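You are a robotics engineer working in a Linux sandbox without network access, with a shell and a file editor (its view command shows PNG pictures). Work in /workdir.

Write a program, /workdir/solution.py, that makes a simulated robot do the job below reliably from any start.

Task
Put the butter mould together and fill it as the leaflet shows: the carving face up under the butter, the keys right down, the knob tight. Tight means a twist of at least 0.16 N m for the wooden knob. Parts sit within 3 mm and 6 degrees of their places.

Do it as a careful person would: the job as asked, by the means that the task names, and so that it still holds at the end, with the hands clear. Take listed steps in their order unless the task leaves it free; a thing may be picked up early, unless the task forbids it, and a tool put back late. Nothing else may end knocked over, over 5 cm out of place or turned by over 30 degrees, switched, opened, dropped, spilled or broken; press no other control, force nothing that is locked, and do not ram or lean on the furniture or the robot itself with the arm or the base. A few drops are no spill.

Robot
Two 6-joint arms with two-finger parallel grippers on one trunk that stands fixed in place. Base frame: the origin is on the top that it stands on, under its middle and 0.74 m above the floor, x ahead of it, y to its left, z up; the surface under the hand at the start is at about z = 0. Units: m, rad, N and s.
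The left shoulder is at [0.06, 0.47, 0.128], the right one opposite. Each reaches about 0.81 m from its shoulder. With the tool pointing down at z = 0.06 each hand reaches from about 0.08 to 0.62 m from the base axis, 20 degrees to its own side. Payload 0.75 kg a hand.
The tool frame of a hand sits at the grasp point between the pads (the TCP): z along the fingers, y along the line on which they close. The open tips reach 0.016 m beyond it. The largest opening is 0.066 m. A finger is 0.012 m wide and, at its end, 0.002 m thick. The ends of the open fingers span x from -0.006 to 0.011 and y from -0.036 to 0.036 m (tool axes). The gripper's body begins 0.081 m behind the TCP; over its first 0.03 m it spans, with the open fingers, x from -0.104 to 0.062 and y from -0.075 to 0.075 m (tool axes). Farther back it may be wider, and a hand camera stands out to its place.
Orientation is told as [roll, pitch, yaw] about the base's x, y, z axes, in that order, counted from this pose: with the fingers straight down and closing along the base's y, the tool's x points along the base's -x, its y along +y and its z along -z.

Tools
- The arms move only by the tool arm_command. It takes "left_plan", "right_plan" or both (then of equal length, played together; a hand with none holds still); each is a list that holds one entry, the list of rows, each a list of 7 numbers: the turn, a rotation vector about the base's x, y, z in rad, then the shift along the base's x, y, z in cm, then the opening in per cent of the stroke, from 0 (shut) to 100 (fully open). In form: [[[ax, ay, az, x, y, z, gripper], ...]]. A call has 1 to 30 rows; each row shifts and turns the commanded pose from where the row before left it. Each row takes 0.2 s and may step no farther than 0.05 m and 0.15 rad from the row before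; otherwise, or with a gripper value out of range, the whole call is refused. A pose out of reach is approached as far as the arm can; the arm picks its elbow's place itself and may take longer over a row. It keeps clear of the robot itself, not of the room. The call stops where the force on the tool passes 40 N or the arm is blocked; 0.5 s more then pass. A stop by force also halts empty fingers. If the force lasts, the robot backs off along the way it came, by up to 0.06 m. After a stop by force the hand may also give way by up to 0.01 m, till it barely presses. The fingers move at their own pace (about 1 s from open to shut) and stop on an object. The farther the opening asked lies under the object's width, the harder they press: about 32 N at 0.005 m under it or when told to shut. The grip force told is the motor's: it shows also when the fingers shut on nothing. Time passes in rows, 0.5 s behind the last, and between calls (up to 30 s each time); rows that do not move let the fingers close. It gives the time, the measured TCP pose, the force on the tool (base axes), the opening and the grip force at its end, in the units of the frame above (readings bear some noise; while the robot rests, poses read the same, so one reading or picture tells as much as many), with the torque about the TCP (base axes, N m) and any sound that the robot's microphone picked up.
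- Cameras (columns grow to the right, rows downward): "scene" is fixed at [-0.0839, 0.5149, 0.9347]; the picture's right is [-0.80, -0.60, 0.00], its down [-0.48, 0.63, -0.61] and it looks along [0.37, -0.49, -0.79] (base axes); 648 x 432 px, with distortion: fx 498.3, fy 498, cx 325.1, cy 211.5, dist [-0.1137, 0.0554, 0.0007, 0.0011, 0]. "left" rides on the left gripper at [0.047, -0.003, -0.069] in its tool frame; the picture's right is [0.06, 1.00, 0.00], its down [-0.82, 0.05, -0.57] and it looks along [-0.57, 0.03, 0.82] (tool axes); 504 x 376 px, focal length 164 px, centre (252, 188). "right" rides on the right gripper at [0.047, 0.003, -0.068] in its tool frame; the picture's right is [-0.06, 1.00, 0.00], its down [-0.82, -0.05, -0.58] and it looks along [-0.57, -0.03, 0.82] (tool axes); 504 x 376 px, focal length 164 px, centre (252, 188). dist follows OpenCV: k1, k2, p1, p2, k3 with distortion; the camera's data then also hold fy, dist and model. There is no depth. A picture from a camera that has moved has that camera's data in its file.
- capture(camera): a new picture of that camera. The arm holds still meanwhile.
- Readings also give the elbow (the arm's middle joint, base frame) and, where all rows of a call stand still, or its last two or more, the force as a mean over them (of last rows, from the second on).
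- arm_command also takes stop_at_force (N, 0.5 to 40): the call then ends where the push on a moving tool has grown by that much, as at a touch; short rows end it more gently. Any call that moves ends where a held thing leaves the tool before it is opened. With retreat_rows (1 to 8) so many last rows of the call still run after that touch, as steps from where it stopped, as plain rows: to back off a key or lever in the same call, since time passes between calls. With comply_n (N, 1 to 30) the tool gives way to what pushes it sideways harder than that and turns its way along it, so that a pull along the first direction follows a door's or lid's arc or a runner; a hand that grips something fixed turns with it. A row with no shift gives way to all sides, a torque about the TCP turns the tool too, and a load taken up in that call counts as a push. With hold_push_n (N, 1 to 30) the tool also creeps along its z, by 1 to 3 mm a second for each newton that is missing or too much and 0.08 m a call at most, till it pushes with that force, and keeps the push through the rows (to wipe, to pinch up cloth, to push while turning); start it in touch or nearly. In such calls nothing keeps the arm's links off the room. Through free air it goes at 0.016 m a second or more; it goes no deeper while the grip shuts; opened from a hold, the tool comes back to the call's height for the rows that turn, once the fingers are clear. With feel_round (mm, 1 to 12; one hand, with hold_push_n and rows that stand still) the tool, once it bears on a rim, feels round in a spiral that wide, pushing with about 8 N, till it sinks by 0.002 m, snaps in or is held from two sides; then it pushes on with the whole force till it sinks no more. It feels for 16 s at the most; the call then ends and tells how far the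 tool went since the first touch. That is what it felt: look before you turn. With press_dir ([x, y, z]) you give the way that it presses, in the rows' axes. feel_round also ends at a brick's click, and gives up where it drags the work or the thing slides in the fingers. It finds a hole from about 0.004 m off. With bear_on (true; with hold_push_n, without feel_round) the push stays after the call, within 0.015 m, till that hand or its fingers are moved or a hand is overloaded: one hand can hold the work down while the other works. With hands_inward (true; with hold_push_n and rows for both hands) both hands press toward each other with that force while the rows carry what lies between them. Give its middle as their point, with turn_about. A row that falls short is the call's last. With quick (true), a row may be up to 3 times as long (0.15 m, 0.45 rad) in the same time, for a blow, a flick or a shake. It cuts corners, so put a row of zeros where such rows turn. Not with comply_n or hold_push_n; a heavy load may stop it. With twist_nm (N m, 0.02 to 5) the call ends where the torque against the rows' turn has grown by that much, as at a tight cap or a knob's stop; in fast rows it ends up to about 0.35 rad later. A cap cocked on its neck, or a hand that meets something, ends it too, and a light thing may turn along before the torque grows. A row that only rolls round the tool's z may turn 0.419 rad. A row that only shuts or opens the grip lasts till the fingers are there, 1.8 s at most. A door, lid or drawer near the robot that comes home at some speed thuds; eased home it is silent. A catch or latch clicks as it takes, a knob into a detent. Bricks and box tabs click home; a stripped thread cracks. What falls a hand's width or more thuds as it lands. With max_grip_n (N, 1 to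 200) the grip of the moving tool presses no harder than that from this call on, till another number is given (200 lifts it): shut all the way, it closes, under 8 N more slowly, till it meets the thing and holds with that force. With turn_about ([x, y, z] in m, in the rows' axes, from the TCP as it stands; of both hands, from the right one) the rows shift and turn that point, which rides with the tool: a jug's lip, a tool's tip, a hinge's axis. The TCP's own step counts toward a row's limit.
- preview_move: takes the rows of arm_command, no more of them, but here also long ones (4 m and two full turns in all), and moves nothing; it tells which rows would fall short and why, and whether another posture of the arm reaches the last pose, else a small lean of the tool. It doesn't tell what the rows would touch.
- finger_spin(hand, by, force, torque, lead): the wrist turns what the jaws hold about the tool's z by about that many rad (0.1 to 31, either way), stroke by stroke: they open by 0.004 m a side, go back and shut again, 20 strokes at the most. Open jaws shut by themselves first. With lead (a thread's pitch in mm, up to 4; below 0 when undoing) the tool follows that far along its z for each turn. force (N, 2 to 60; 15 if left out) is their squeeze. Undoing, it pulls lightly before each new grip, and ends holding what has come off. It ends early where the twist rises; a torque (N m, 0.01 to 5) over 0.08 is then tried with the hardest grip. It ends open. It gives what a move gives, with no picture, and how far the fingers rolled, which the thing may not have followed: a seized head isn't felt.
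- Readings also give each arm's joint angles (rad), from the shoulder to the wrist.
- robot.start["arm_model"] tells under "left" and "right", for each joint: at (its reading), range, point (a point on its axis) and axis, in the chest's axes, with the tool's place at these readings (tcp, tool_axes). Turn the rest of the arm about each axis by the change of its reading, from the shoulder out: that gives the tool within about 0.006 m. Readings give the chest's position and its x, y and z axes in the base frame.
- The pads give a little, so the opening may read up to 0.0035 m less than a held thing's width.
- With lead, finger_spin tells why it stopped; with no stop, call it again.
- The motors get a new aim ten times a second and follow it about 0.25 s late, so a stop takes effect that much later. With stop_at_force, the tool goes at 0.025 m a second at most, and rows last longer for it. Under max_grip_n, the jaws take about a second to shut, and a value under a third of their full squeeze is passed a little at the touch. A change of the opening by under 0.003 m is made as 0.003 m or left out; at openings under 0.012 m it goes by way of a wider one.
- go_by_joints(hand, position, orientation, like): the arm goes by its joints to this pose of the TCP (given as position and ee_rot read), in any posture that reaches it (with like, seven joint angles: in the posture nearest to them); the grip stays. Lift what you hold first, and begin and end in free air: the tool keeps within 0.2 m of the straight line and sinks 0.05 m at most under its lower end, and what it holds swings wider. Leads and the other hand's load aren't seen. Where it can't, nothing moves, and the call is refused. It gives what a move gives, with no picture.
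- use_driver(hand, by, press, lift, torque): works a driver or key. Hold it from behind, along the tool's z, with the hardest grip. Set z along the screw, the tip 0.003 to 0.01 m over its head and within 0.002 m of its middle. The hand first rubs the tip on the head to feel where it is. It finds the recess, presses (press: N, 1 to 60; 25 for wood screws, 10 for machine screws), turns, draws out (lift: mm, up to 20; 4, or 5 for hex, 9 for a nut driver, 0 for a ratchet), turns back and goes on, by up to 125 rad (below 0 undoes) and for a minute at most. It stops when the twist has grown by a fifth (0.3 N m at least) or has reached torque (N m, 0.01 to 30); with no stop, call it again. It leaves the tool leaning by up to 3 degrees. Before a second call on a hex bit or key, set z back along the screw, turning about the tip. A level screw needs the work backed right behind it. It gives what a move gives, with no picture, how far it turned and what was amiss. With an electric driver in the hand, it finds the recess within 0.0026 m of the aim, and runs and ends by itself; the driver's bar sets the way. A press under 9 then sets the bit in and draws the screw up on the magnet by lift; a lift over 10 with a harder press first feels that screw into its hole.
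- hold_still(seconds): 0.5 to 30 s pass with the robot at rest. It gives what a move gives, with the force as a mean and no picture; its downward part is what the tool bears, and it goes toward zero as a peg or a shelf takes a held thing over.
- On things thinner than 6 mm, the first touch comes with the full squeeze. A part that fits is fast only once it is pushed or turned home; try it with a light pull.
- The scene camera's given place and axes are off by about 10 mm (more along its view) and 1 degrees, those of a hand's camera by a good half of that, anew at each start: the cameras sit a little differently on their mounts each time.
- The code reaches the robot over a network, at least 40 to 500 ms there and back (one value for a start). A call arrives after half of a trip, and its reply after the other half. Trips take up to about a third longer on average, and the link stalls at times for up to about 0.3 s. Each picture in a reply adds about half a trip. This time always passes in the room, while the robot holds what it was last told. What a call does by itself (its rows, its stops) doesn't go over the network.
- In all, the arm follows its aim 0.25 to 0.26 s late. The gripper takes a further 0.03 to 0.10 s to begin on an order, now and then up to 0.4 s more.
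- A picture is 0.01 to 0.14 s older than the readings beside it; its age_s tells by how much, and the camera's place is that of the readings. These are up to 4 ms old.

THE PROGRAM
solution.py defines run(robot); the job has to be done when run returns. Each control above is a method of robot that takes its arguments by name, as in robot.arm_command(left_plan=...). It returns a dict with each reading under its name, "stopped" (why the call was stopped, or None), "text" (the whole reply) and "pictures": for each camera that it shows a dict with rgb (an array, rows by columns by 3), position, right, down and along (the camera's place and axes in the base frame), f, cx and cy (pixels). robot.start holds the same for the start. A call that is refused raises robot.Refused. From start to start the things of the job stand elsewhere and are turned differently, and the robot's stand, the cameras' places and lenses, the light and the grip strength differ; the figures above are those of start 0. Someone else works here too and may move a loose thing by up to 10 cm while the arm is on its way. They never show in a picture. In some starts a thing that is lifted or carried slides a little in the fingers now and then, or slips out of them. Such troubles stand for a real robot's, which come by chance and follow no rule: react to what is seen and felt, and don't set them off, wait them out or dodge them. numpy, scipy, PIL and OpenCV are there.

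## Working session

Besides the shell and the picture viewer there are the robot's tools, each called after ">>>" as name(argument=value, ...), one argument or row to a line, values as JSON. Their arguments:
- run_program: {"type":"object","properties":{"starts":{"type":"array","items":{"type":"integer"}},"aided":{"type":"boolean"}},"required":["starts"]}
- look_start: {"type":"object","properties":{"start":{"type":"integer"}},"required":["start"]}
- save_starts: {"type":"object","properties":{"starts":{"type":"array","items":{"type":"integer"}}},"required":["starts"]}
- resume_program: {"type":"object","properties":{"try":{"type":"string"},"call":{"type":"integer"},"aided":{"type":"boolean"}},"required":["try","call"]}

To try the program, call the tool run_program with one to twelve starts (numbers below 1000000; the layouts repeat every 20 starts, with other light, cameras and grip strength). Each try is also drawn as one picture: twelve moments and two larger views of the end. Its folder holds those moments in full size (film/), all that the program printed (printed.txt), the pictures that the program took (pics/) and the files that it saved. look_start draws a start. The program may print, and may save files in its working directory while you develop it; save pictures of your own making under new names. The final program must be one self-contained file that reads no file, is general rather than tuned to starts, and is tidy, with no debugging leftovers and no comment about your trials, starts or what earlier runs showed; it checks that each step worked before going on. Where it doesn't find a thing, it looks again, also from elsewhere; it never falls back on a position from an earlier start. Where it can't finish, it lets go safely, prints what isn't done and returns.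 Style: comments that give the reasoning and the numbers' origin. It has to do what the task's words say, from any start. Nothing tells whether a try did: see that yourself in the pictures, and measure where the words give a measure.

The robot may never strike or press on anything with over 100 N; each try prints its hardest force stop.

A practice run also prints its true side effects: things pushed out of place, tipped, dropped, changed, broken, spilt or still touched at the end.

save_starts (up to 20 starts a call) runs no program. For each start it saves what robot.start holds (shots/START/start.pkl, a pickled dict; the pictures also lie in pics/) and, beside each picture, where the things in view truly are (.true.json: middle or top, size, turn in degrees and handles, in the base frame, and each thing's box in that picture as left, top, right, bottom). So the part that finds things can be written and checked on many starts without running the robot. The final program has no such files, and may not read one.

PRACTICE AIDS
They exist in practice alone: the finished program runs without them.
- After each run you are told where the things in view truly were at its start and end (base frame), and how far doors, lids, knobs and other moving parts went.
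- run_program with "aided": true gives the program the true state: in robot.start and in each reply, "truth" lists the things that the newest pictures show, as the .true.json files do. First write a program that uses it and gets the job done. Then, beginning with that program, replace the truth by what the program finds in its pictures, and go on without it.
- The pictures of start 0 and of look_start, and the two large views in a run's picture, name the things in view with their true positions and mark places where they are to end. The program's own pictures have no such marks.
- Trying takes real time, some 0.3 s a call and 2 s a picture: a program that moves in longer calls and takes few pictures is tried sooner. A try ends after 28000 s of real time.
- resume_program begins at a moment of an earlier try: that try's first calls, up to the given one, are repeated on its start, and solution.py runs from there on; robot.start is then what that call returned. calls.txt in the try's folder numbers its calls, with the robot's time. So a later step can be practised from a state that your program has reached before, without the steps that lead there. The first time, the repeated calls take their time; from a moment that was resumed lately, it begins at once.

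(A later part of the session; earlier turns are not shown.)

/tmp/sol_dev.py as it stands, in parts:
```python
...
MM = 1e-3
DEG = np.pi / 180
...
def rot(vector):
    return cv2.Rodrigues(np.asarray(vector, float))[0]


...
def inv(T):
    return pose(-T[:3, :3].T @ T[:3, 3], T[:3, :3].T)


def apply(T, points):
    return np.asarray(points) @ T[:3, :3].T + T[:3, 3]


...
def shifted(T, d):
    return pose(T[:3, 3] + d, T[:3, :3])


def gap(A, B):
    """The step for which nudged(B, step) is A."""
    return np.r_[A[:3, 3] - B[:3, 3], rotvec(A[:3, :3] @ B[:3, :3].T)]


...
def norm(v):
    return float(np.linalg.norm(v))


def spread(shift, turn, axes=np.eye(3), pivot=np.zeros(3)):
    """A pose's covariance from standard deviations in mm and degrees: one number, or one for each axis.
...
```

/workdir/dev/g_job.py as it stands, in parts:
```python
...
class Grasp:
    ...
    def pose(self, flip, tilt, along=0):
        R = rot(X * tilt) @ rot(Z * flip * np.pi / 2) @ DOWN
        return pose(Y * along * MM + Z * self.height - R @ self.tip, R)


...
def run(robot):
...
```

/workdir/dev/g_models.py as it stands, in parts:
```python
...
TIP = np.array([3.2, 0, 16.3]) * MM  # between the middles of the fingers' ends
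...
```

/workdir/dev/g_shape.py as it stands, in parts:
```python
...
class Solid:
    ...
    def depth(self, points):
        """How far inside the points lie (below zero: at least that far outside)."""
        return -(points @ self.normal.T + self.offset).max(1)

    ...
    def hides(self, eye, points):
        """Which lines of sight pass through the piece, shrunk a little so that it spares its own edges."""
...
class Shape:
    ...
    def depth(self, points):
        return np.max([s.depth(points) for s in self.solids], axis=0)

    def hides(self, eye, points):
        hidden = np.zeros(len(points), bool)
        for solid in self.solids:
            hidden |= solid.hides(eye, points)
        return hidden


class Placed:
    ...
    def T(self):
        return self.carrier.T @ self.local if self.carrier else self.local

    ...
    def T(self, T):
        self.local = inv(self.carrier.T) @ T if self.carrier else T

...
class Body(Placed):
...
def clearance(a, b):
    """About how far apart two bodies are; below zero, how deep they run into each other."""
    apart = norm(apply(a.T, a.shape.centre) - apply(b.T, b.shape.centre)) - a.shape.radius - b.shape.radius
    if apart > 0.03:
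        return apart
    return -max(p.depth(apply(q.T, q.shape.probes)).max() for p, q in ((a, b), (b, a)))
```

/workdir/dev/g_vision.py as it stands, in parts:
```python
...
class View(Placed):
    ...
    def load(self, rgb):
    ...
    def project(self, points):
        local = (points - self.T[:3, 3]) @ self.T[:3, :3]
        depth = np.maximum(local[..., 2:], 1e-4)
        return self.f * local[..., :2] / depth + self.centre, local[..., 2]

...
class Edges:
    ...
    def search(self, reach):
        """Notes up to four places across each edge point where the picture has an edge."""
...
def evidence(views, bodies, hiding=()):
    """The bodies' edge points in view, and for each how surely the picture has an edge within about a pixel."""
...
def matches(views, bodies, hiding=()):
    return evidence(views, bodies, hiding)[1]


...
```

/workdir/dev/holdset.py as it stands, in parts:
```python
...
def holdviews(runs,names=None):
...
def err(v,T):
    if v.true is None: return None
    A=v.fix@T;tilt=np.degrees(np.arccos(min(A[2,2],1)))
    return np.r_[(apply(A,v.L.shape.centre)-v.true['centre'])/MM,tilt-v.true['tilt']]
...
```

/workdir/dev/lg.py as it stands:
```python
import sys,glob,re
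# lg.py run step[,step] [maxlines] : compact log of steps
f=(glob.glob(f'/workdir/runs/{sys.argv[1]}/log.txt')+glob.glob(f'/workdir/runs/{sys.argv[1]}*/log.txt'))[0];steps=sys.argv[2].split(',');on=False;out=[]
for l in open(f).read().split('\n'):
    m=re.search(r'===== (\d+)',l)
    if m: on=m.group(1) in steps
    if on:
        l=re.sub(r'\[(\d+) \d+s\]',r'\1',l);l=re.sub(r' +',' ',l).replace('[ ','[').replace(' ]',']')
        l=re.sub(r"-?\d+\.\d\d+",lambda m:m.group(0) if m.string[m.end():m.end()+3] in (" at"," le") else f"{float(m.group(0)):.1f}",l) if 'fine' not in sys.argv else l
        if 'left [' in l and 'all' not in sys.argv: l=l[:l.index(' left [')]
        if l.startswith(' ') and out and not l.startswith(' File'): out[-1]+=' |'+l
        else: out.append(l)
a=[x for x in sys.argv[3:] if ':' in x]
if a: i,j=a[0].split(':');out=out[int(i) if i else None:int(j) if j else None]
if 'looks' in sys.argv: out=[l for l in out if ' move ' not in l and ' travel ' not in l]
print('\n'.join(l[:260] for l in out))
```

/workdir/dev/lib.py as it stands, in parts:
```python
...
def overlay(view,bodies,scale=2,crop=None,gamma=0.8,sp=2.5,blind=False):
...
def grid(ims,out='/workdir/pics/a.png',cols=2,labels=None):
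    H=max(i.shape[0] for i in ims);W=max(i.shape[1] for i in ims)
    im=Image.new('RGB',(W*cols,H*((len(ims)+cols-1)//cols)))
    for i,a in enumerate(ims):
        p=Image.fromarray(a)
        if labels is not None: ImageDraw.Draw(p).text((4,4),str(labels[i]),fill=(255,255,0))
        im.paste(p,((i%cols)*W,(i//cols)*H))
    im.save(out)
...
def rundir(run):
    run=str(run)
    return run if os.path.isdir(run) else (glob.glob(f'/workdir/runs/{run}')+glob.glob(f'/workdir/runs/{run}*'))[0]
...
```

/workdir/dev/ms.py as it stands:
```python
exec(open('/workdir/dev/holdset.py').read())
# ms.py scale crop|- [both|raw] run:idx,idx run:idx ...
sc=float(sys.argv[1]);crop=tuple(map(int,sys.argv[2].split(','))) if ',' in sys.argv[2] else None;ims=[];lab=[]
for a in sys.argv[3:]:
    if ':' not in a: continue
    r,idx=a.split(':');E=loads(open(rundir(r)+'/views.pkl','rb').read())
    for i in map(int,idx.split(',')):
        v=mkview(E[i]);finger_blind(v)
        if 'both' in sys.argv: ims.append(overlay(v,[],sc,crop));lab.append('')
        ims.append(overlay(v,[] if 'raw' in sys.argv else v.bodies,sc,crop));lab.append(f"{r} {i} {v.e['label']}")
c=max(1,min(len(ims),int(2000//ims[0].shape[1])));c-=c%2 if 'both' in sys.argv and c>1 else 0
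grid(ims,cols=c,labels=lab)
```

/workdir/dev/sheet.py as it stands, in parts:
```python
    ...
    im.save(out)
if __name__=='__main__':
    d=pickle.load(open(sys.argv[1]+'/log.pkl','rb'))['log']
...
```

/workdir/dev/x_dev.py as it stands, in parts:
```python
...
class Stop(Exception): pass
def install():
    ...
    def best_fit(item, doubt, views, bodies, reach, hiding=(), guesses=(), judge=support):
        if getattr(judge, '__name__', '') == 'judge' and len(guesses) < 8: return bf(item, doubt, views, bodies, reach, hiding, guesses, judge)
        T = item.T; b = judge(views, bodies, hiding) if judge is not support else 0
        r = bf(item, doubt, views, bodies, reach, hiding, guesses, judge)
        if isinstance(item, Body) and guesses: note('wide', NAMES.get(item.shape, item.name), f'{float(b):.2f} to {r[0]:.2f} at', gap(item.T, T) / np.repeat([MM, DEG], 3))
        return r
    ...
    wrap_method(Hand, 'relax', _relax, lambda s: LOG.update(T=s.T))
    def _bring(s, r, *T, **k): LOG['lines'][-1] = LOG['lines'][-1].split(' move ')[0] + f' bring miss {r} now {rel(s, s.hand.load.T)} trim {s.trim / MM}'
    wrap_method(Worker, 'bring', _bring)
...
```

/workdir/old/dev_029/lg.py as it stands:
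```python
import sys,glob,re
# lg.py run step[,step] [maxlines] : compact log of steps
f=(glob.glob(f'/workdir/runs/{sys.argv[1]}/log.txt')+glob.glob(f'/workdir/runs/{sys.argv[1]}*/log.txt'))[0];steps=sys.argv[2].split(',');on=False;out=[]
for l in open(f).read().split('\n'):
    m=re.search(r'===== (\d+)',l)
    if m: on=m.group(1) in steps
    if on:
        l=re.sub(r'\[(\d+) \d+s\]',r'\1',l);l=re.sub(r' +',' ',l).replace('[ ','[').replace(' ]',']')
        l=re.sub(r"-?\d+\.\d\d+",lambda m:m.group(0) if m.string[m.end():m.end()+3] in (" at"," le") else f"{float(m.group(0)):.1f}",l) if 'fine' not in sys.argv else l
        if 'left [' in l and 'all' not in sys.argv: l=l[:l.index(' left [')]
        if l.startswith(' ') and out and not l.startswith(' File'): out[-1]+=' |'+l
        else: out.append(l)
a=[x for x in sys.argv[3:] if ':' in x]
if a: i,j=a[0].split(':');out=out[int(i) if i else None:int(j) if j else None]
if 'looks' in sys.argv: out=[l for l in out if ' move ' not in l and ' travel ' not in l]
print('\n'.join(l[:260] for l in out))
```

View /workdir/pics/a.png

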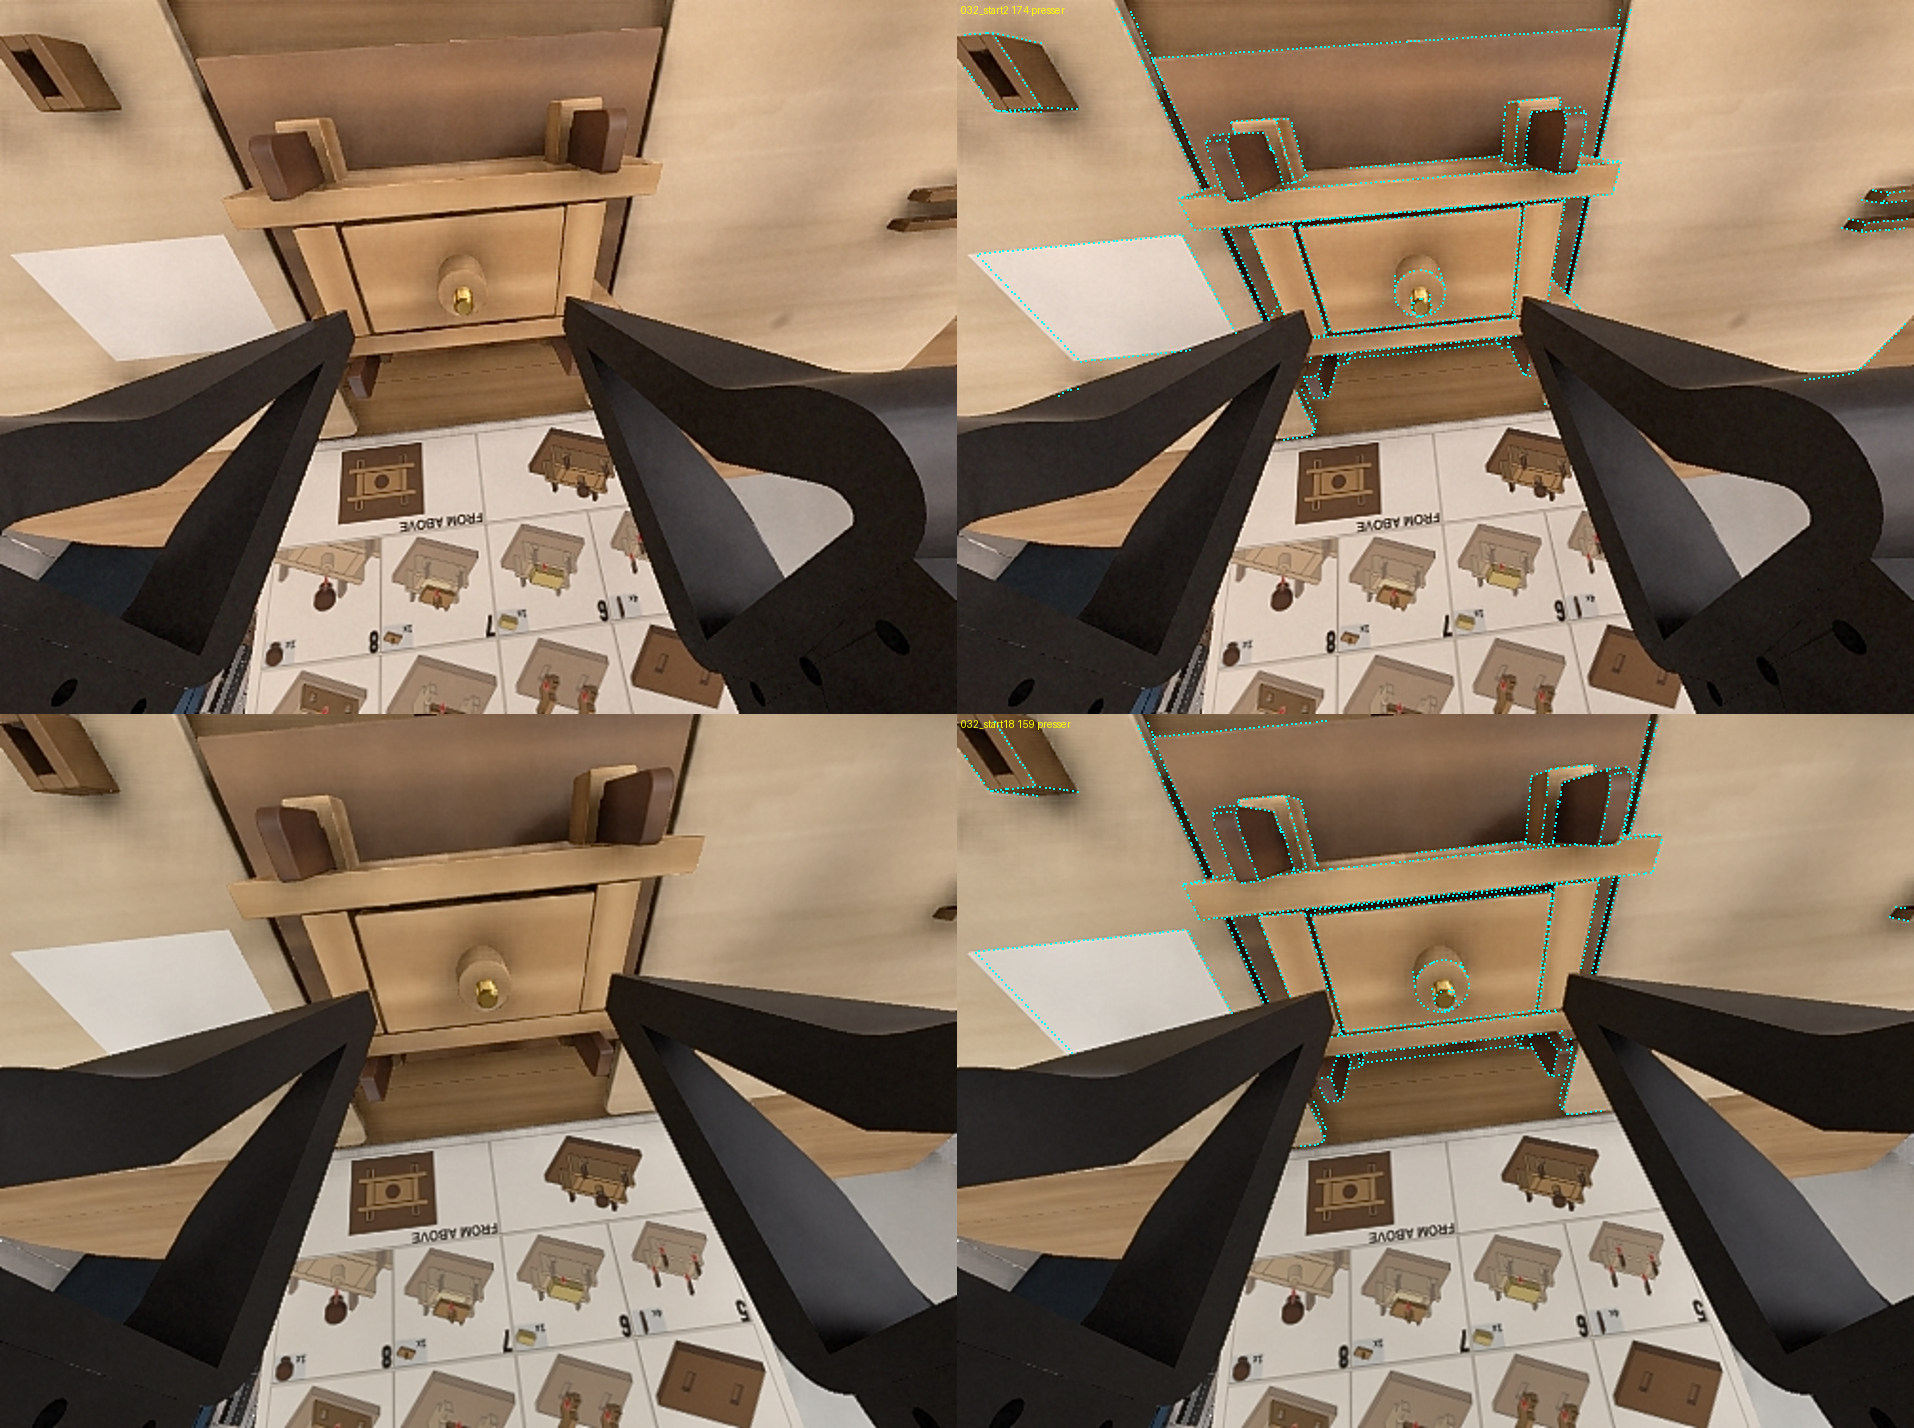

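```bash
cd /workdir && cat > dev/lk.py <<'E'
import subprocess,sys,re
# compact log: only load/true/bring essentials
o=subprocess.run(['python3','/workdir/dev/lg.py',*sys.argv[1:],'fine'],capture_output=True,text=True).stdout if 0 else None
import glob
f=glob.glob(f'/workdir/runs/{sys.argv[1]}/log.txt')[0];steps=sys.argv[2].split(',');on=False;out=[]
for l in open(f).read().split('\n'):
    m=re.search(r'===== (\d+)',l)
    if m: on=m.group(1) in steps
    if not on: continue
    l=re.sub(r'\[(\d+) \d+s\]',r'\1',l);l=re.sub(r' +',' ',l).replace('[ ','[').replace(' ]',']')
    if ' true ' not in l: l=re.sub(r"-?\d+\.\d\d+",lambda m:m.group(0) if m.string[m.end():m.end()+3] in (" at"," le"," to") else f"{float(m.group(0)):.1f}",l)
    else: l=re.sub(r'\[(.*?)\]',lambda m:'['+' '.join(str(round(float(x)*1000)) for x in m.group(1).split(','))+']',l)
    if ' left [' in l: l=l[:l.index(' left [')]
    l=re.sub(r'\.0\b|\.(?=[ \]])','',l).replace('-0 ','0 ').replace('-0]','0]')
    if l.startswith(' load'): l=' '+l.split()[1]+' '+l[l.index('tips'):] if 'load' not in sys.argv else l
    if l.startswith(' ') and l.split()[0] in ('en','si','ke','ca','bu','pr','kn') and not ('parts' in sys.argv or l.split()[0] in sys.argv): continue
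    if 'bring' in l: l=re.sub(r' now .*trim',' tr',l).replace('bring miss','b') if 'now' not in sys.argv else l
    if l.startswith(' ') and out and not l.startswith(' File'): out[-1]+=' |'+l
    else: out.append(l)
a=[x for x in sys.argv[3:] if ':' in x]
if 'looks' in sys.argv: out=[l for l in out if ' move ' not in l and ' travel ' not in l and ' b [' not in l]
if a: i,j=a[0].split(':');out=out[int(i) if i else None:int(j) if j else None]
print('\n'.join(l[:260] for l in out))
E
python3 dev/lk.py 032_start2 8 8:; python3 dev/lk.py 032_start2 11 8:; python3 dev/lk.py 032_start18 6 8:
```

```text
389 grip 0 -> 18 30.8
390 move r off [-2 -1.7 -1.6] [-0.2 0 0] q2 2.2 tw 0 w 18
391 true walnut [248 -276 79] -90 1;
391 look#108 0.81 | 0.72 tips [0 1 59.4] [5.4 0 -0.1]
392 travel r off [-0.3 0.3 34.5] [2.9 -2.3 0.2] q2 0.9 tw 0 w 18
393 true walnut [388 -45 163] -90 4;
393 wide key 0.53 to 0.60 at [-4.1 -10.2 2.9 -6 2.3 0.3]
393 look#109 0.84 | 0.60 tips [1.8 5.1 56.8] [11.3 -2.3 -0.4] | mould 0.84 at [-0.6 1.1 -0.2] | now [51.1 -68.9 109] [-3.2 0.1 0.6]
394 b [-0.1 -1.5 0.7] tr [0 0 0]
395 true walnut [392 -35 124] -91 8;
395 look#110 0.83 | 0.49 tips [3.8 5.2 57] [12 -3.7 0] | mould 0.83 at [-0.4 1.1 -0.2] | now [51.3 -57.3 69.7] [-0.5 1.2 0]
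396 b [-0.6 -0.6 1] tr [0 0 0]
397 true walnut [395 -35 105] -90 9;
397 look#111 0.81 | 0.41 tips [5.8 5.1 58.6] [15.9 -5.3 0.2] | mould 0.82 at [-0.2 1.2 -0.2] | now [51.4 -61.6 49.2] [-3.8 1.6 0]
398 b [0.5 -0.7 -0.1] tr [0 0 0]
399 b [0.2 -0.3 -2.1] tr [0 0 0]
400 b [-0.2 -0.9 -0.1] tr [0.1 -0.2 -1.2]
401 b [-0.2 -0.1 2.8] tr [0 -0.8 -1.3]
402 b [0 -0.1 0.6] tr [0 -0.8 -1.3]
403 b [-0.3 -0.2 -0.3] tr [0 -0.8 -1.3]
404 true walnut [393 -34 94] -90 13;
404 look#112 0.79 | 0.33 tips [5.6 5.1 58.3] [15.3 -5.1 0.1] | mould 0.82 at [-0.5 0.8 -0.1] | now [51.2 -57.6 37.2] [0.9 -0.4 -0.2]
404 entered [0 -0.8 -1.3]
405 b [0.5 1 1.4] tr [0 -0.8 -1.3]
406 b [0.7 -1.4 -0.3] tr [0 -0.8 -1.3]
407 b [0.3 -0.9 -0.2] tr [0 -0.8 -1.3]
408 b [0 -0.8 -0.6] tr [0 -0.8 -1.3]
409 b [-0.6 -1.1 -0.1] tr [0 -0.8 -1.3]
410 b [0.2 -1.6 -1.3] tr [0 -0.8 -1.3]
411 b [-0.4 -2.1 -1.2] tr [0 -0.8 -1.3]
412 b [1.6 -2.2 -1.1] tr [0 -0.8 -1.3]
413 b [0.5 -3.2 -1] tr [0 -0.8 -1.3]
414 true walnut [385 73 66] -91 2; walnut [392 -32 62] -90 14;
414 look#113 0.73 | 0.22 tips [5 5.1 57.7] [13.7 -5.2 0] | mould 0.81 at [-0.5 0.7 -0.1] | now [51 -53.9 5.1] [2.5 0 0.2]
415 relax r [-0.1 0.5 0]
416 grip 28 -> 27.5 0
417 move r off [-1.8 -0.4 -1.5] [-0.2 0.2 0.2] q2 1.3 tw 0 w 27.9
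418 true walnut [396 -31 58] -92 13;
418 look#114 0.73 | mould 0.81 at [-0.2 0.3 -0.2]
419 travel r off [-1.2 -0.3 -0.7] [-0.1 -0.1 0.2] q2 0.8 tw 0 w 66
420 look#115 0.77 | mould 0.83 at [-0.9 0.5 -0.4]
420 wide key 413.80 to 428.01 at [2 -0.1 3.9 4 -1.2 0.4]
420 TROUBLE the key is not to be seen in the mould
421 grip 76 -> 66 0
438 grip 0 -> 18 31.7
439 move r off [-1.1 -0.8 -2.9] [-0.3 0.1 0.1] q2 1 tw 0.1 w 18
440 true walnut [396 -32 90] -92 12;
440 wide key 0.16 to 0.36 at [-1 9.7 2.6 9.1 0.6 0.1]
440 look#122 0.83 | 0.36 tips [0.4 0.1 55.8] [-3.9 -0.6 0.3]
441 travel r off [0.1 1.7 33.5] [3.3 -2.1 0.1] q2 0.6 tw 0 w 18
442 true walnut [387 -42 161] -91 7;
442 look#123 0.84 | 0.56 tips [0.8 -0.1 54] [-8 -0.8 0.3] | mould 0.82 at [-0.8 0.6 -0.3] | now [53.6 -54.7 107.7] [7.2 -1.8 0.1]
443 b [0.8 -0.2 -0.4] tr [0 0 0]
444 true walnut [387 -44 124] -91 1;
444 look#124 0.83 | 0.59 tips [0.8 -0.1 54] [-8 -0.8 0.3] | mould 0.83 at [-0.8 0.8 -0.2] | now [52.8 -60.3 70.7] [0.2 0 0.1]
445 b [0.8 -0.7 -0.7] tr [0 0 0]
446 true walnut [389 -41 105] -91 1;
446 look#125 0.83 | 0.58 tips [0.8 -0.1 54] [-8 -0.8 0.3] | mould 0.81 at [-0.6 0.9 -0.3] | now [54.9 -58 51.3] [0.1 -0.1 0.1]
447 b [-0.9 -1.1 2] tr [0 0 0]
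448 b [-0.5 -0.8 -0.4] tr [0 0 0]
449 b [-1 -1.1 -2.5] tr [-0.3 -0.5 -0.2]
450 b [-1.4 -1.3 -4.6] tr [-0.9 -1.1 -1.7]
451 true walnut [386 -42 100] -91 1;
451 look#126 0.81 | 0.47 tips [0.8 -0.1 54] [-8 -0.8 0.3] | mould 0.82 at [-0.6 0.9 -0.3] | now [51.9 -58.6 46.1] [0.9 -1.1 -0.1]
452 move r off [-0.1 -0.6 -1.5] [-0.1 0 0] q2 0.7 tw 0 w 18
453 b [2 0.8 2.5] tr [-0.9 -1.1 -1.7]
454 b [1.5 0.9 0.1] tr [-0.9 -1.1 -1.7]
455 b [-1 -0.8 1.9] tr [0 -0.5 -1.6]
456 b [1.1 0.2 3.8] tr [-0.6 -1 -0.5]
457 b [0.7 -0.2 1.3] tr [-0.6 -1 -0.5]
458 b [0.6 0.4 3.5] tr [-0.6 -1 -0.5]
459 true walnut [384 -43 86] -91 1;
459 look#127 0.81 | 0.44 tips [0.8 -0.1 54] [-8 -0.8 0.3] | mould 0.82 at [-0.3 1 -0.4] | now [50 -59.3 32] [-0.2 0.2 0]
459 entered [-0.6 -1 -0.5]
460 b [0.3 0.9 3.2] tr [-0.6 -1 -0.5]
461 b [0.2 0.7 2.3] tr [-0.6 -1 -0.5]
462 b [0.5 0.9 3.1] tr [-0.6 -1 -0.5]
463 b [-0.1 0.2 1.6] tr [-0.6 -1 -0.5]
464 b [0.2 0.2 -0.6] tr [-0.6 -1 -0.5]
465 b [-1 -0.2 -3.4] tr [-0.6 -1 -0.5]
466 b [-1.2 -0.2 -7.2] tr [-0.6 -1 -0.5]
467 true walnut [386 -42 65] -90 1;
467 look#128 0.74 | 0.46 tips [1 -0.1 53.9] [-7.7 -0.9 0.3] | mould 0.82 at [-0.9 0.9 -0.3] | now [51.5 -58.1 11.4] [0.2 -1 0.2]
467 TROUBLE the key does not go right down
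468 grip 0 -> 18 31.6
469 move r off [-1.4 -0.6 -1.2] [-0.2 0.1 -0.2] q2 0.7 tw 0 w 18
257 move r off [-0.1 0.5 0.7] [-0.2 -0.2 -0.1] q2 2.3 tw 0 w 36
258 look#81 0.77 | key 0.73 at [-84.8 -169.3 -11.9] [-0.1 0.5 -0.5]
259 move r off [0 0.2 -0.1] [-0.2 -0.4 0] q2 2.3 tw 0.1 w 36
260 grip 0 -> 17.8 33.4
261 move r off [0.3 -0.2 0.6] [0.1 -0.3 0.1] q2 2.2 tw 0 w 17.8
262 true walnut [250 -155 82] -90 1;
262 look#82 0.78 | 0.69 tips [0 0.7 57.6] [34.3 -0.4 0.1]
263 travel r off [-0.5 0.7 15.3] [1 -0.8 0.1] q2 0.8 tw 0 w 17.8
264 true walnut [389 74 144] -89 1;
264 look#83 0.83 | 0.82 tips [0 0.7 57.6] [34.3 -0.4 0.1] | mould 0.85 at [0.3 -1.5 0.2] | now [55 60 87.3] [0.7 -0.7 -0.2]
265 b [-0.2 -0.7 1] tr [0 0 0]
266 true walnut [389 75 127] -90 0;
266 look#84 0.84 | 0.80 tips [-0.1 0.7 57.7] [34.3 -0.4 0.1] | mould 0.84 at [0.3 -1.6 0.2] | now [54.4 60.3 70.5] [0.1 0 -0.2]
267 b [-0.3 -1.5 -0.8] tr [0 0 0]
268 true walnut [389 75 110] -90 0;
268 wide key 0.75 to 0.67 at [-0.3 0.1 -0.2 -0.3 0.1 -0.1]
268 look#85 0.80 | 0.75 tips [-0.1 0.6 57.7] [34.3 -0.4 0.1] | mould 0.82 at [0.3 -1.8 0.2] | now [54.4 61 52.6] [0.2 -0.1 -0.3]
269 b [-0.3 -0.8 -0.9] tr [0 0 0]
270 b [0.5 0.1 -0.1] tr [0 0 0]
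271 b [-0.4 -0.6 1.5] tr [0.3 0 0]
272 b [0.2 -0.5 -1] tr [0.1 -0.3 0.8]
273 b [0.5 0.2 -1] tr [0.1 -0.3 0.8]
274 b [0 0 -0.1] tr [0.1 -0.3 0.8]
275 true walnut [384 73 94] -90 0;
275 look#86 0.78 | 0.68 tips [-0.1 0.6 57.7] [34.3 -0.4 0.1] | mould 0.83 at [0.8 -1.4 0.5] | now [50.2 58.5 36.7] [0.1 0 -0.4]
275 entered [0.1 -0.3 0.8]
276 b [-0.6 0.4 -1.1] tr [0.1 -0.3 0.8]
277 b [-0.5 0.2 -0.6] tr [0.1 -0.3 0.8]
278 b [-0.6 -1 -4.1] tr [0.1 -0.3 0.8]
279 true walnut [385 74 87] -89 1;
279 look#87 0.80 | 0.68 tips [-0.1 0.7 57.7] [34.3 -0.4 0.1] | mould 0.85 at [1 -1.8 0.6] | now [50.5 59.7 30] [0.2 -0.3 -0.2]
279 TROUBLE the key does not go right down
280 grip 0 -> 17.8 33.2
281 move r off [-0.3 -0.9 -1.4] [-0.1 0.1 0.1] q2 0.9 tw 0 w 17.8
```

```bash
cd /workdir && python3 dev/ms.py 2.4 150,40,350,260 both 032_start2:108,109,110,111,123,125 && python3 - <<'E'
from PIL import Image
im=Image.open('/workdir/pics/a.png');print(im.size)
E
```

```text
(1920, 1584)
```

View /workdir/pics/a.png

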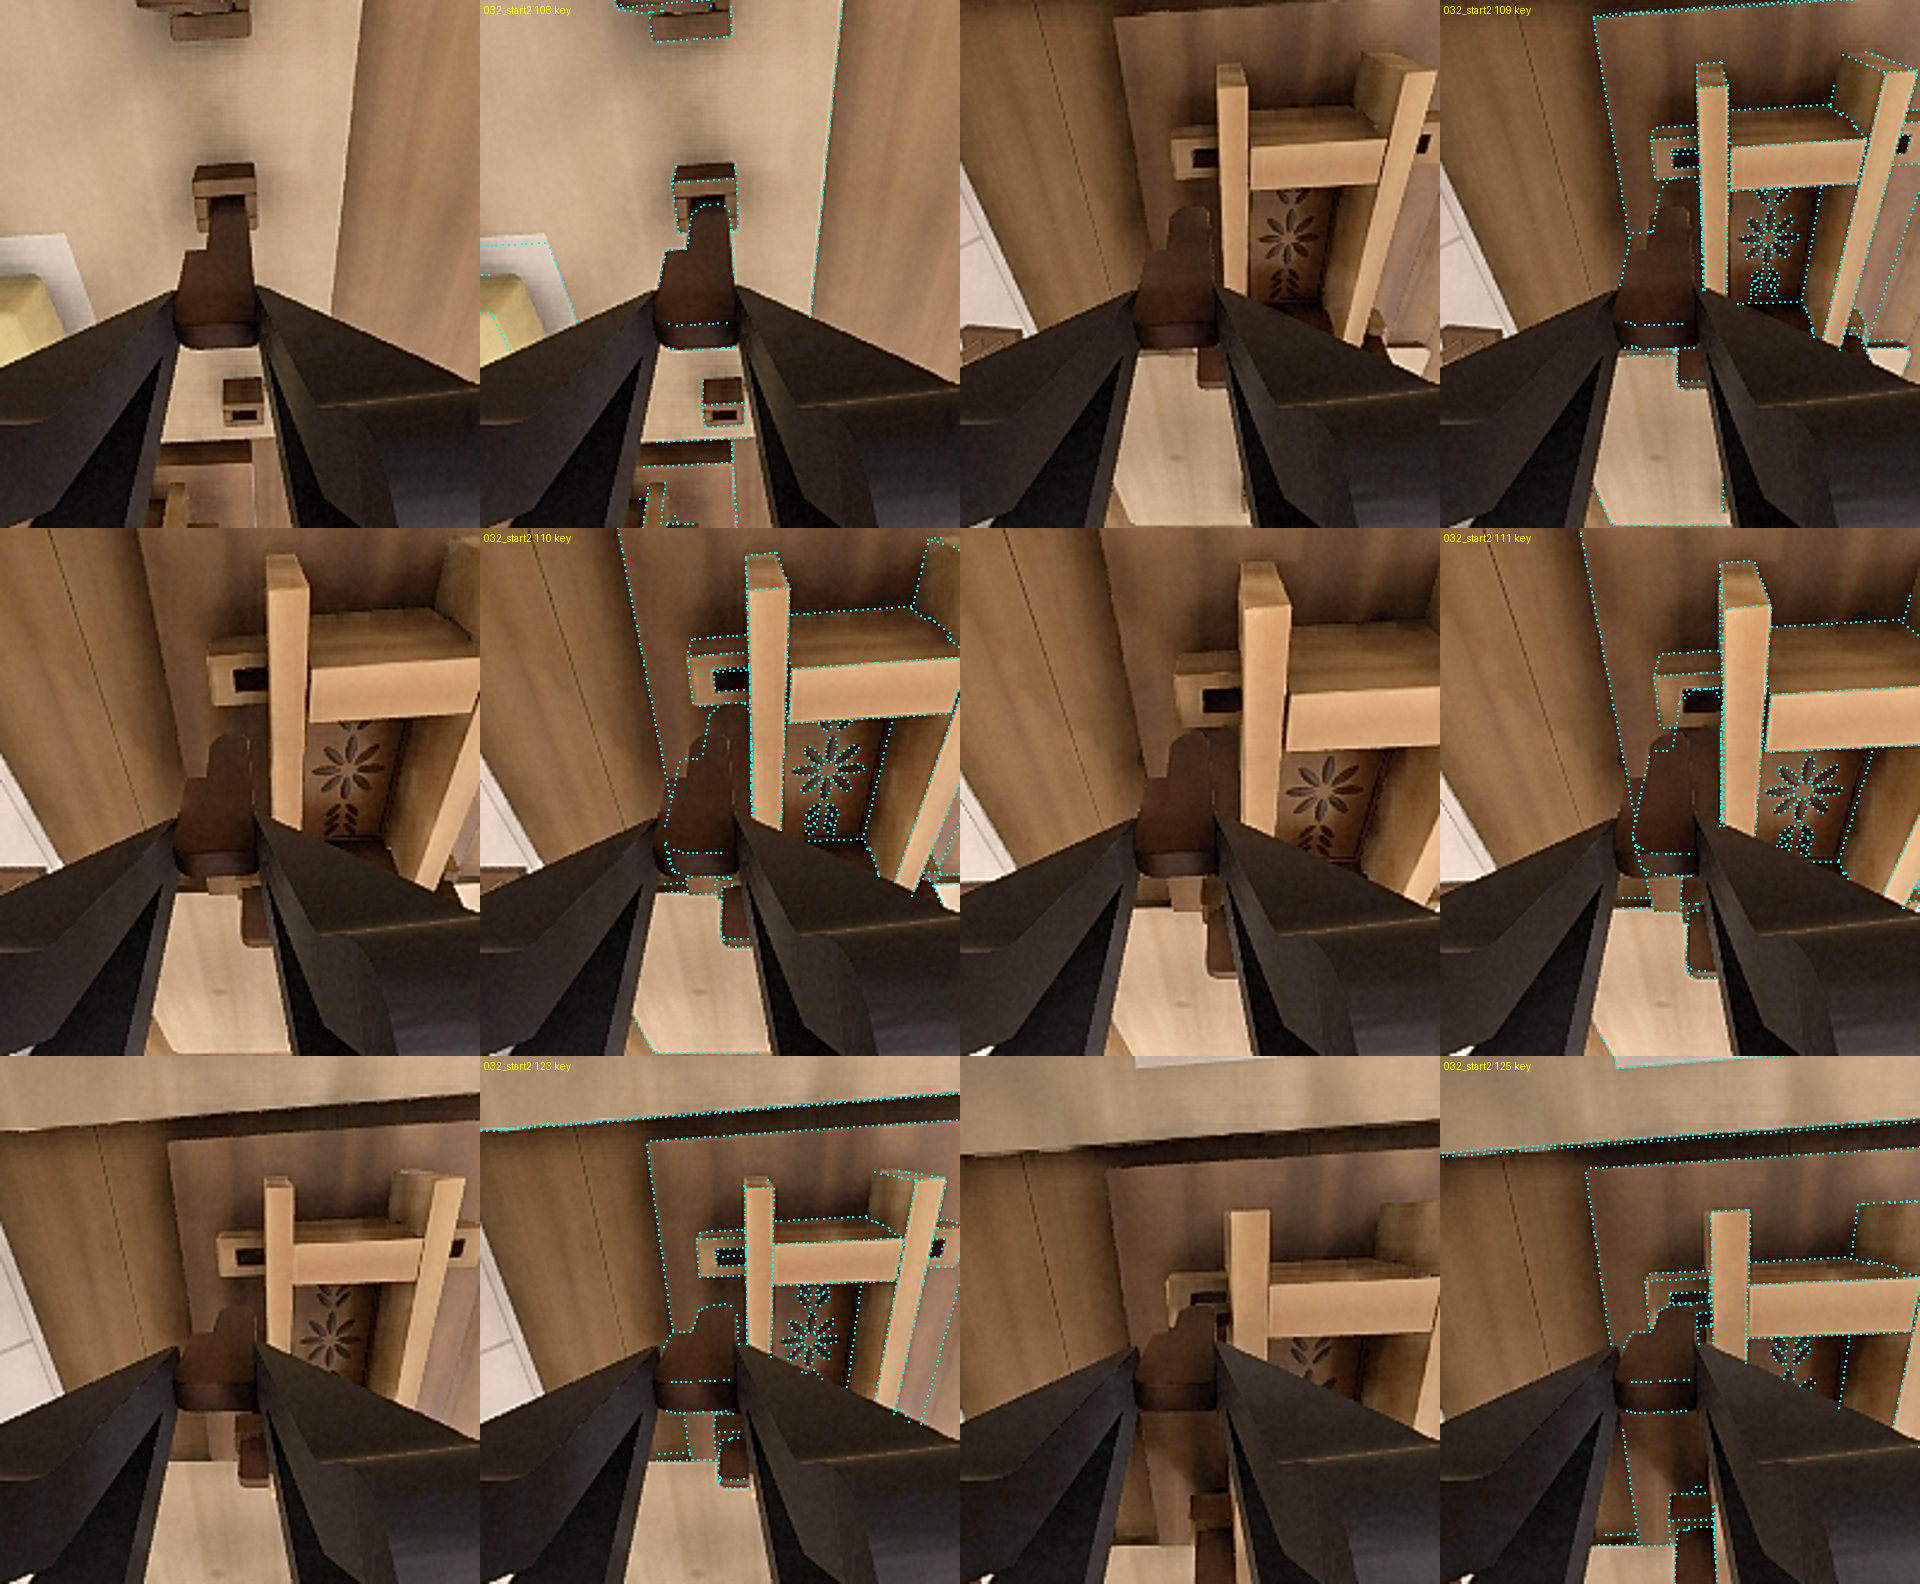

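```bash
cd /workdir && cat > dev/hb.py <<'E'
exec(open('/workdir/dev/holdset.py').read())
import time,multiprocessing as mp
# hb.py names variants... : offline hold tracking against the truth, with the logged view poses
exec(open('/workdir/dev/hv.py').read())
def one(a):
    run,names,vs=a;out={k:[] for k in vs};state={}
    for v in holdviews([run],names):
        blind=v.blind
        for k in vs:
            v.blind=blind.copy();L=Body(v.L.shape,v.L.T,v.name)
            if k=='live': out[k].append((v.name,v.run,v.i,err(v,v.L.T),v.near));continue
            if v.first: L.score=.75
            else: L.T=v.T@state[k][0];L.score=state[k][1]
            L.fresh=v.first;L.memo=None if v.first else state[k][2]
            VAR[k](v,L,v.tool,[v.plinth,*v.others],[b for b in v.bodies if b not in (v.L,v.plinth,*v.others)])
            state[k]=(inv(v.T)@L.T,L.score,L.memo);out[k].append((v.name,v.run,v.i,err(v,L.T),v.near))
    return out
if __name__=='__main__':
    names=[n.replace('_',' ') for n in sys.argv[1].split(',')];vs=sys.argv[2:];runs=sorted(glob.glob('/workdir/runs/'+os.environ.get('RUNS','032*')));t=time.time()
    with mp.Pool(2) as p: O=p.map(one,[(r,names,vs) for r in runs],1)
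    for k in vs:
        R=[x[:4] for o in O for x in o[k] if x[3] is not None and x[4]];print('==',k)
        for n in names:
            E=[e for e in R if e[0]==n];A=np.array([e[3] for e in E]);med=np.median(A,0);bad=[e for e in E if abs(e[3][3])>2.6 or norm(e[3][:3]-med[:3])>3]
            print(n,len(A),'med',med,'sd',A.std(0),'mad',1.48*np.median(abs(A-med),0),'bad',len(bad));seen={}
            for e in bad: seen.setdefault(e[1][9:],[]).append(e)
            print('    ',*[f"s{r}#{','.join(str(e[2]) for e in b[:5])}{max(b,key=lambda e:norm(e[3]))[3].round(1)}" for r,b in seen.items()])
    print(int(time.time()-t),'s')
E
cat > dev/hv.py <<'E'
def make(mask=False,margin=.02,wide=.15,tight=(.1,.15),colour=0,hid=1,pen=0):
  def check(view,load,tool,mould,rest):
    held,tips=load.T,apply(tool,TIP);axes,pivot=held[:3,:3],tips-held[:3,3]
    behind,sure=evidence([view],mould,rest)
    eye=view.T[:3,3]
    if mask:
        m=np.zeros(view.blind.shape,np.uint8);p=view.project(behind[(sure>.5)&~load.hides(eye,behind)])[0]
        for u in np.round(p).astype(int): cv2.circle(m,tuple(map(int,u)),2,1,-1)
        view.blind=view.blind|(m>0)
    def judge(*scene):
        own,hidden=matches(*scene),sure[load.hides(eye,behind)]
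        return (own.sum()-hid*hidden.sum())/(len(own)+10)-(load.depth(tips[None])[0]<-2*MM)-pen*norm(gap(load.T,held)[3:])/DEG
    def attempt(shift,turn,slides=(),pivots=()):
        guesses=[shifted(held,-z*MM*Z) for z in slides]+[pose(tips,rot(axes[:,0]*a*DEG))@pose(-tips)@held for a in pivots]
        load.T=held;A=axes if turn[0]>.5 else np.c_[axes[:,0],np.cross(Z,axes[:,0]),Z]
        return best_fit(load,spread(shift,turn,A,pivot),[view],[load],6,mould[1:],guesses,judge)[0],load.T
    before=judge([view],[load],mould[1:]);a,b=tight
    touching=min(clearance(load,o) for o in mould)<3*MM
    if load.fresh: score,T=attempt([.4,1,2],[2,.5,.5],(4,8))
    elif touching: score,T=attempt([a,.15,2],[2,b,b],(-4,),(-8,-4,4,8))
    else: score,T=attempt([a,.15,3],[.3,b,b],(4,8))
    if score<min(load.score-.12,.55):
        s,U=attempt([a,2,4],[5,b,b],(-4,12,16),range(-36,37,8))
        if s>score+wide: score,T=s,U
    load.score,load.T=(score,T) if score>before+margin else (before,held)
  return check
VAR=dict(a=make(),b=make(mask=True),c=make(mask=True,hid=0),d=make(mask=True,hid=.5,pen=.005))
E
export OMP_NUM_THREADS=1 OPENBLAS_NUM_THREADS=1; timeout 570 python3 dev/hb.py key live a b c
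```

```text
== live
key 312 med [ 0.11  0.48 -0.01 -0.51] sd [1.   1.47 1.79 1.42] mad [0.67 1.13 1.13 0.76] bad 43
     s12#101,102,103,104,105[ 0.4  0.1 -8.6 -1.9] s13#110[-0.   1.3 -0.8 -2.6] s16#147,148,149,150,153[ 0.3  1.  -3.1 -4.5] s17#84,88[ 0.8 -2.4  2.  -0.9] s2#109,110,111,112,113[ -7.   -8.2   1.2 -12. ] s3#116,117,118,119,120[ 0.9 -0.2 -6.9 -3.5] s5#97,98[ 1.2  3.6 -2.1 -0.9]
== a
key 312 med [ 0.14  0.3   0.09 -0.18] sd [0.64 1.23 1.21 1.24] mad [0.66 1.19 0.84 0.81] bad 39
     s16#125,126,147,148,149[-0.3  5.8 -1.   4.8] s17#84[ 0.9 -2.4  2.  -0.9] s2#122,123,124,125,126[-0.  -3.6  2.5 -3.3] s3#116,117,118[-0.2 -1.9 -0.6  3.3]
== b
key 312 med [ 0.14  0.44  0.07 -0.22] sd [0.64 1.21 1.13 1.49] mad [0.65 1.28 0.87 0.76] bad 34
     s16#118,147,148,149,150[-1.2  1.7 -1.1  9.2] s17#84[ 0.9 -2.4  2.  -0.9] s2#130,131,132,133,134[-0.1 -0.8  4.5  0.5] s3#116,117,118[-0.1 -1.9 -0.6  3.3]
== c
key 312 med [ 0.15  0.36  0.1  -0.21] sd [0.63 1.79 2.57 2.74] mad [0.64 1.24 0.85 0.78] bad 37
     s16#118,125,126,147,148[  0.7   9.9 -16.2  17. ] s17#84[ 0.9 -2.4  2.  -0.9] s2#130,131,132,133,134[-0.1 -0.8  4.5  0.5] s3#116,117,118[-0.1 -1.9 -0.6  3.3]
54 s
```

```bash
cd /workdir && cat > dev/hs.py <<'E'
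exec(open('/workdir/dev/holdset.py').read());exec(open('/workdir/dev/hv.py').read())
# hs.py variant name scale crop run:idx,...
k=sys.argv[1];names=[sys.argv[2].replace('_',' ')];sc=float(sys.argv[3]);crop=tuple(map(int,sys.argv[4].split(',')));ims=[];lab=[]
for a in sys.argv[5:]:
    r,idx=a.split(':');idx=list(map(int,idx.split(',')))
    for v in holdviews([rundir(r)],names):
        if v.i>max(idx): break
        if v.i<min(idx)-16: continue
        blind=v.blind;L=Body(v.L.shape,v.L.T,v.name)
        if v.first or 'st' not in dir(): L.score=.75;L.memo=None;L.fresh=True
        else: L.T=v.T@st[0];L.score=st[1];L.memo=st[2];L.fresh=False
        VAR[k](v,L,v.tool,[v.plinth,*v.others],[b for b in v.bodies if b not in (v.L,v.plinth,*v.others)]);st=(inv(v.T)@L.T,L.score,L.memo)
        if v.i in idx:
            v.blind=blind;ims+=[overlay(v,[],sc,crop,gamma=.6),overlay(v,[L],sc,crop,gamma=.6)];e=err(v,L.T);lab+=['',f"{r[4:]} {v.i} {L.score:.2f} {None if e is None else e.round(1)}"]
    del st
grid(ims,cols=int(2000//ims[0].shape[1])//2*2,labels=lab)
E
python3 dev/hs.py b key 2.4 200,80,300,230 032_start16:116,118,125,147,148,149 032_start2:122,124,130,132 032_start3:115,116,118 032_start12:100,101 032_start17:84
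```

```text
(no output)
```

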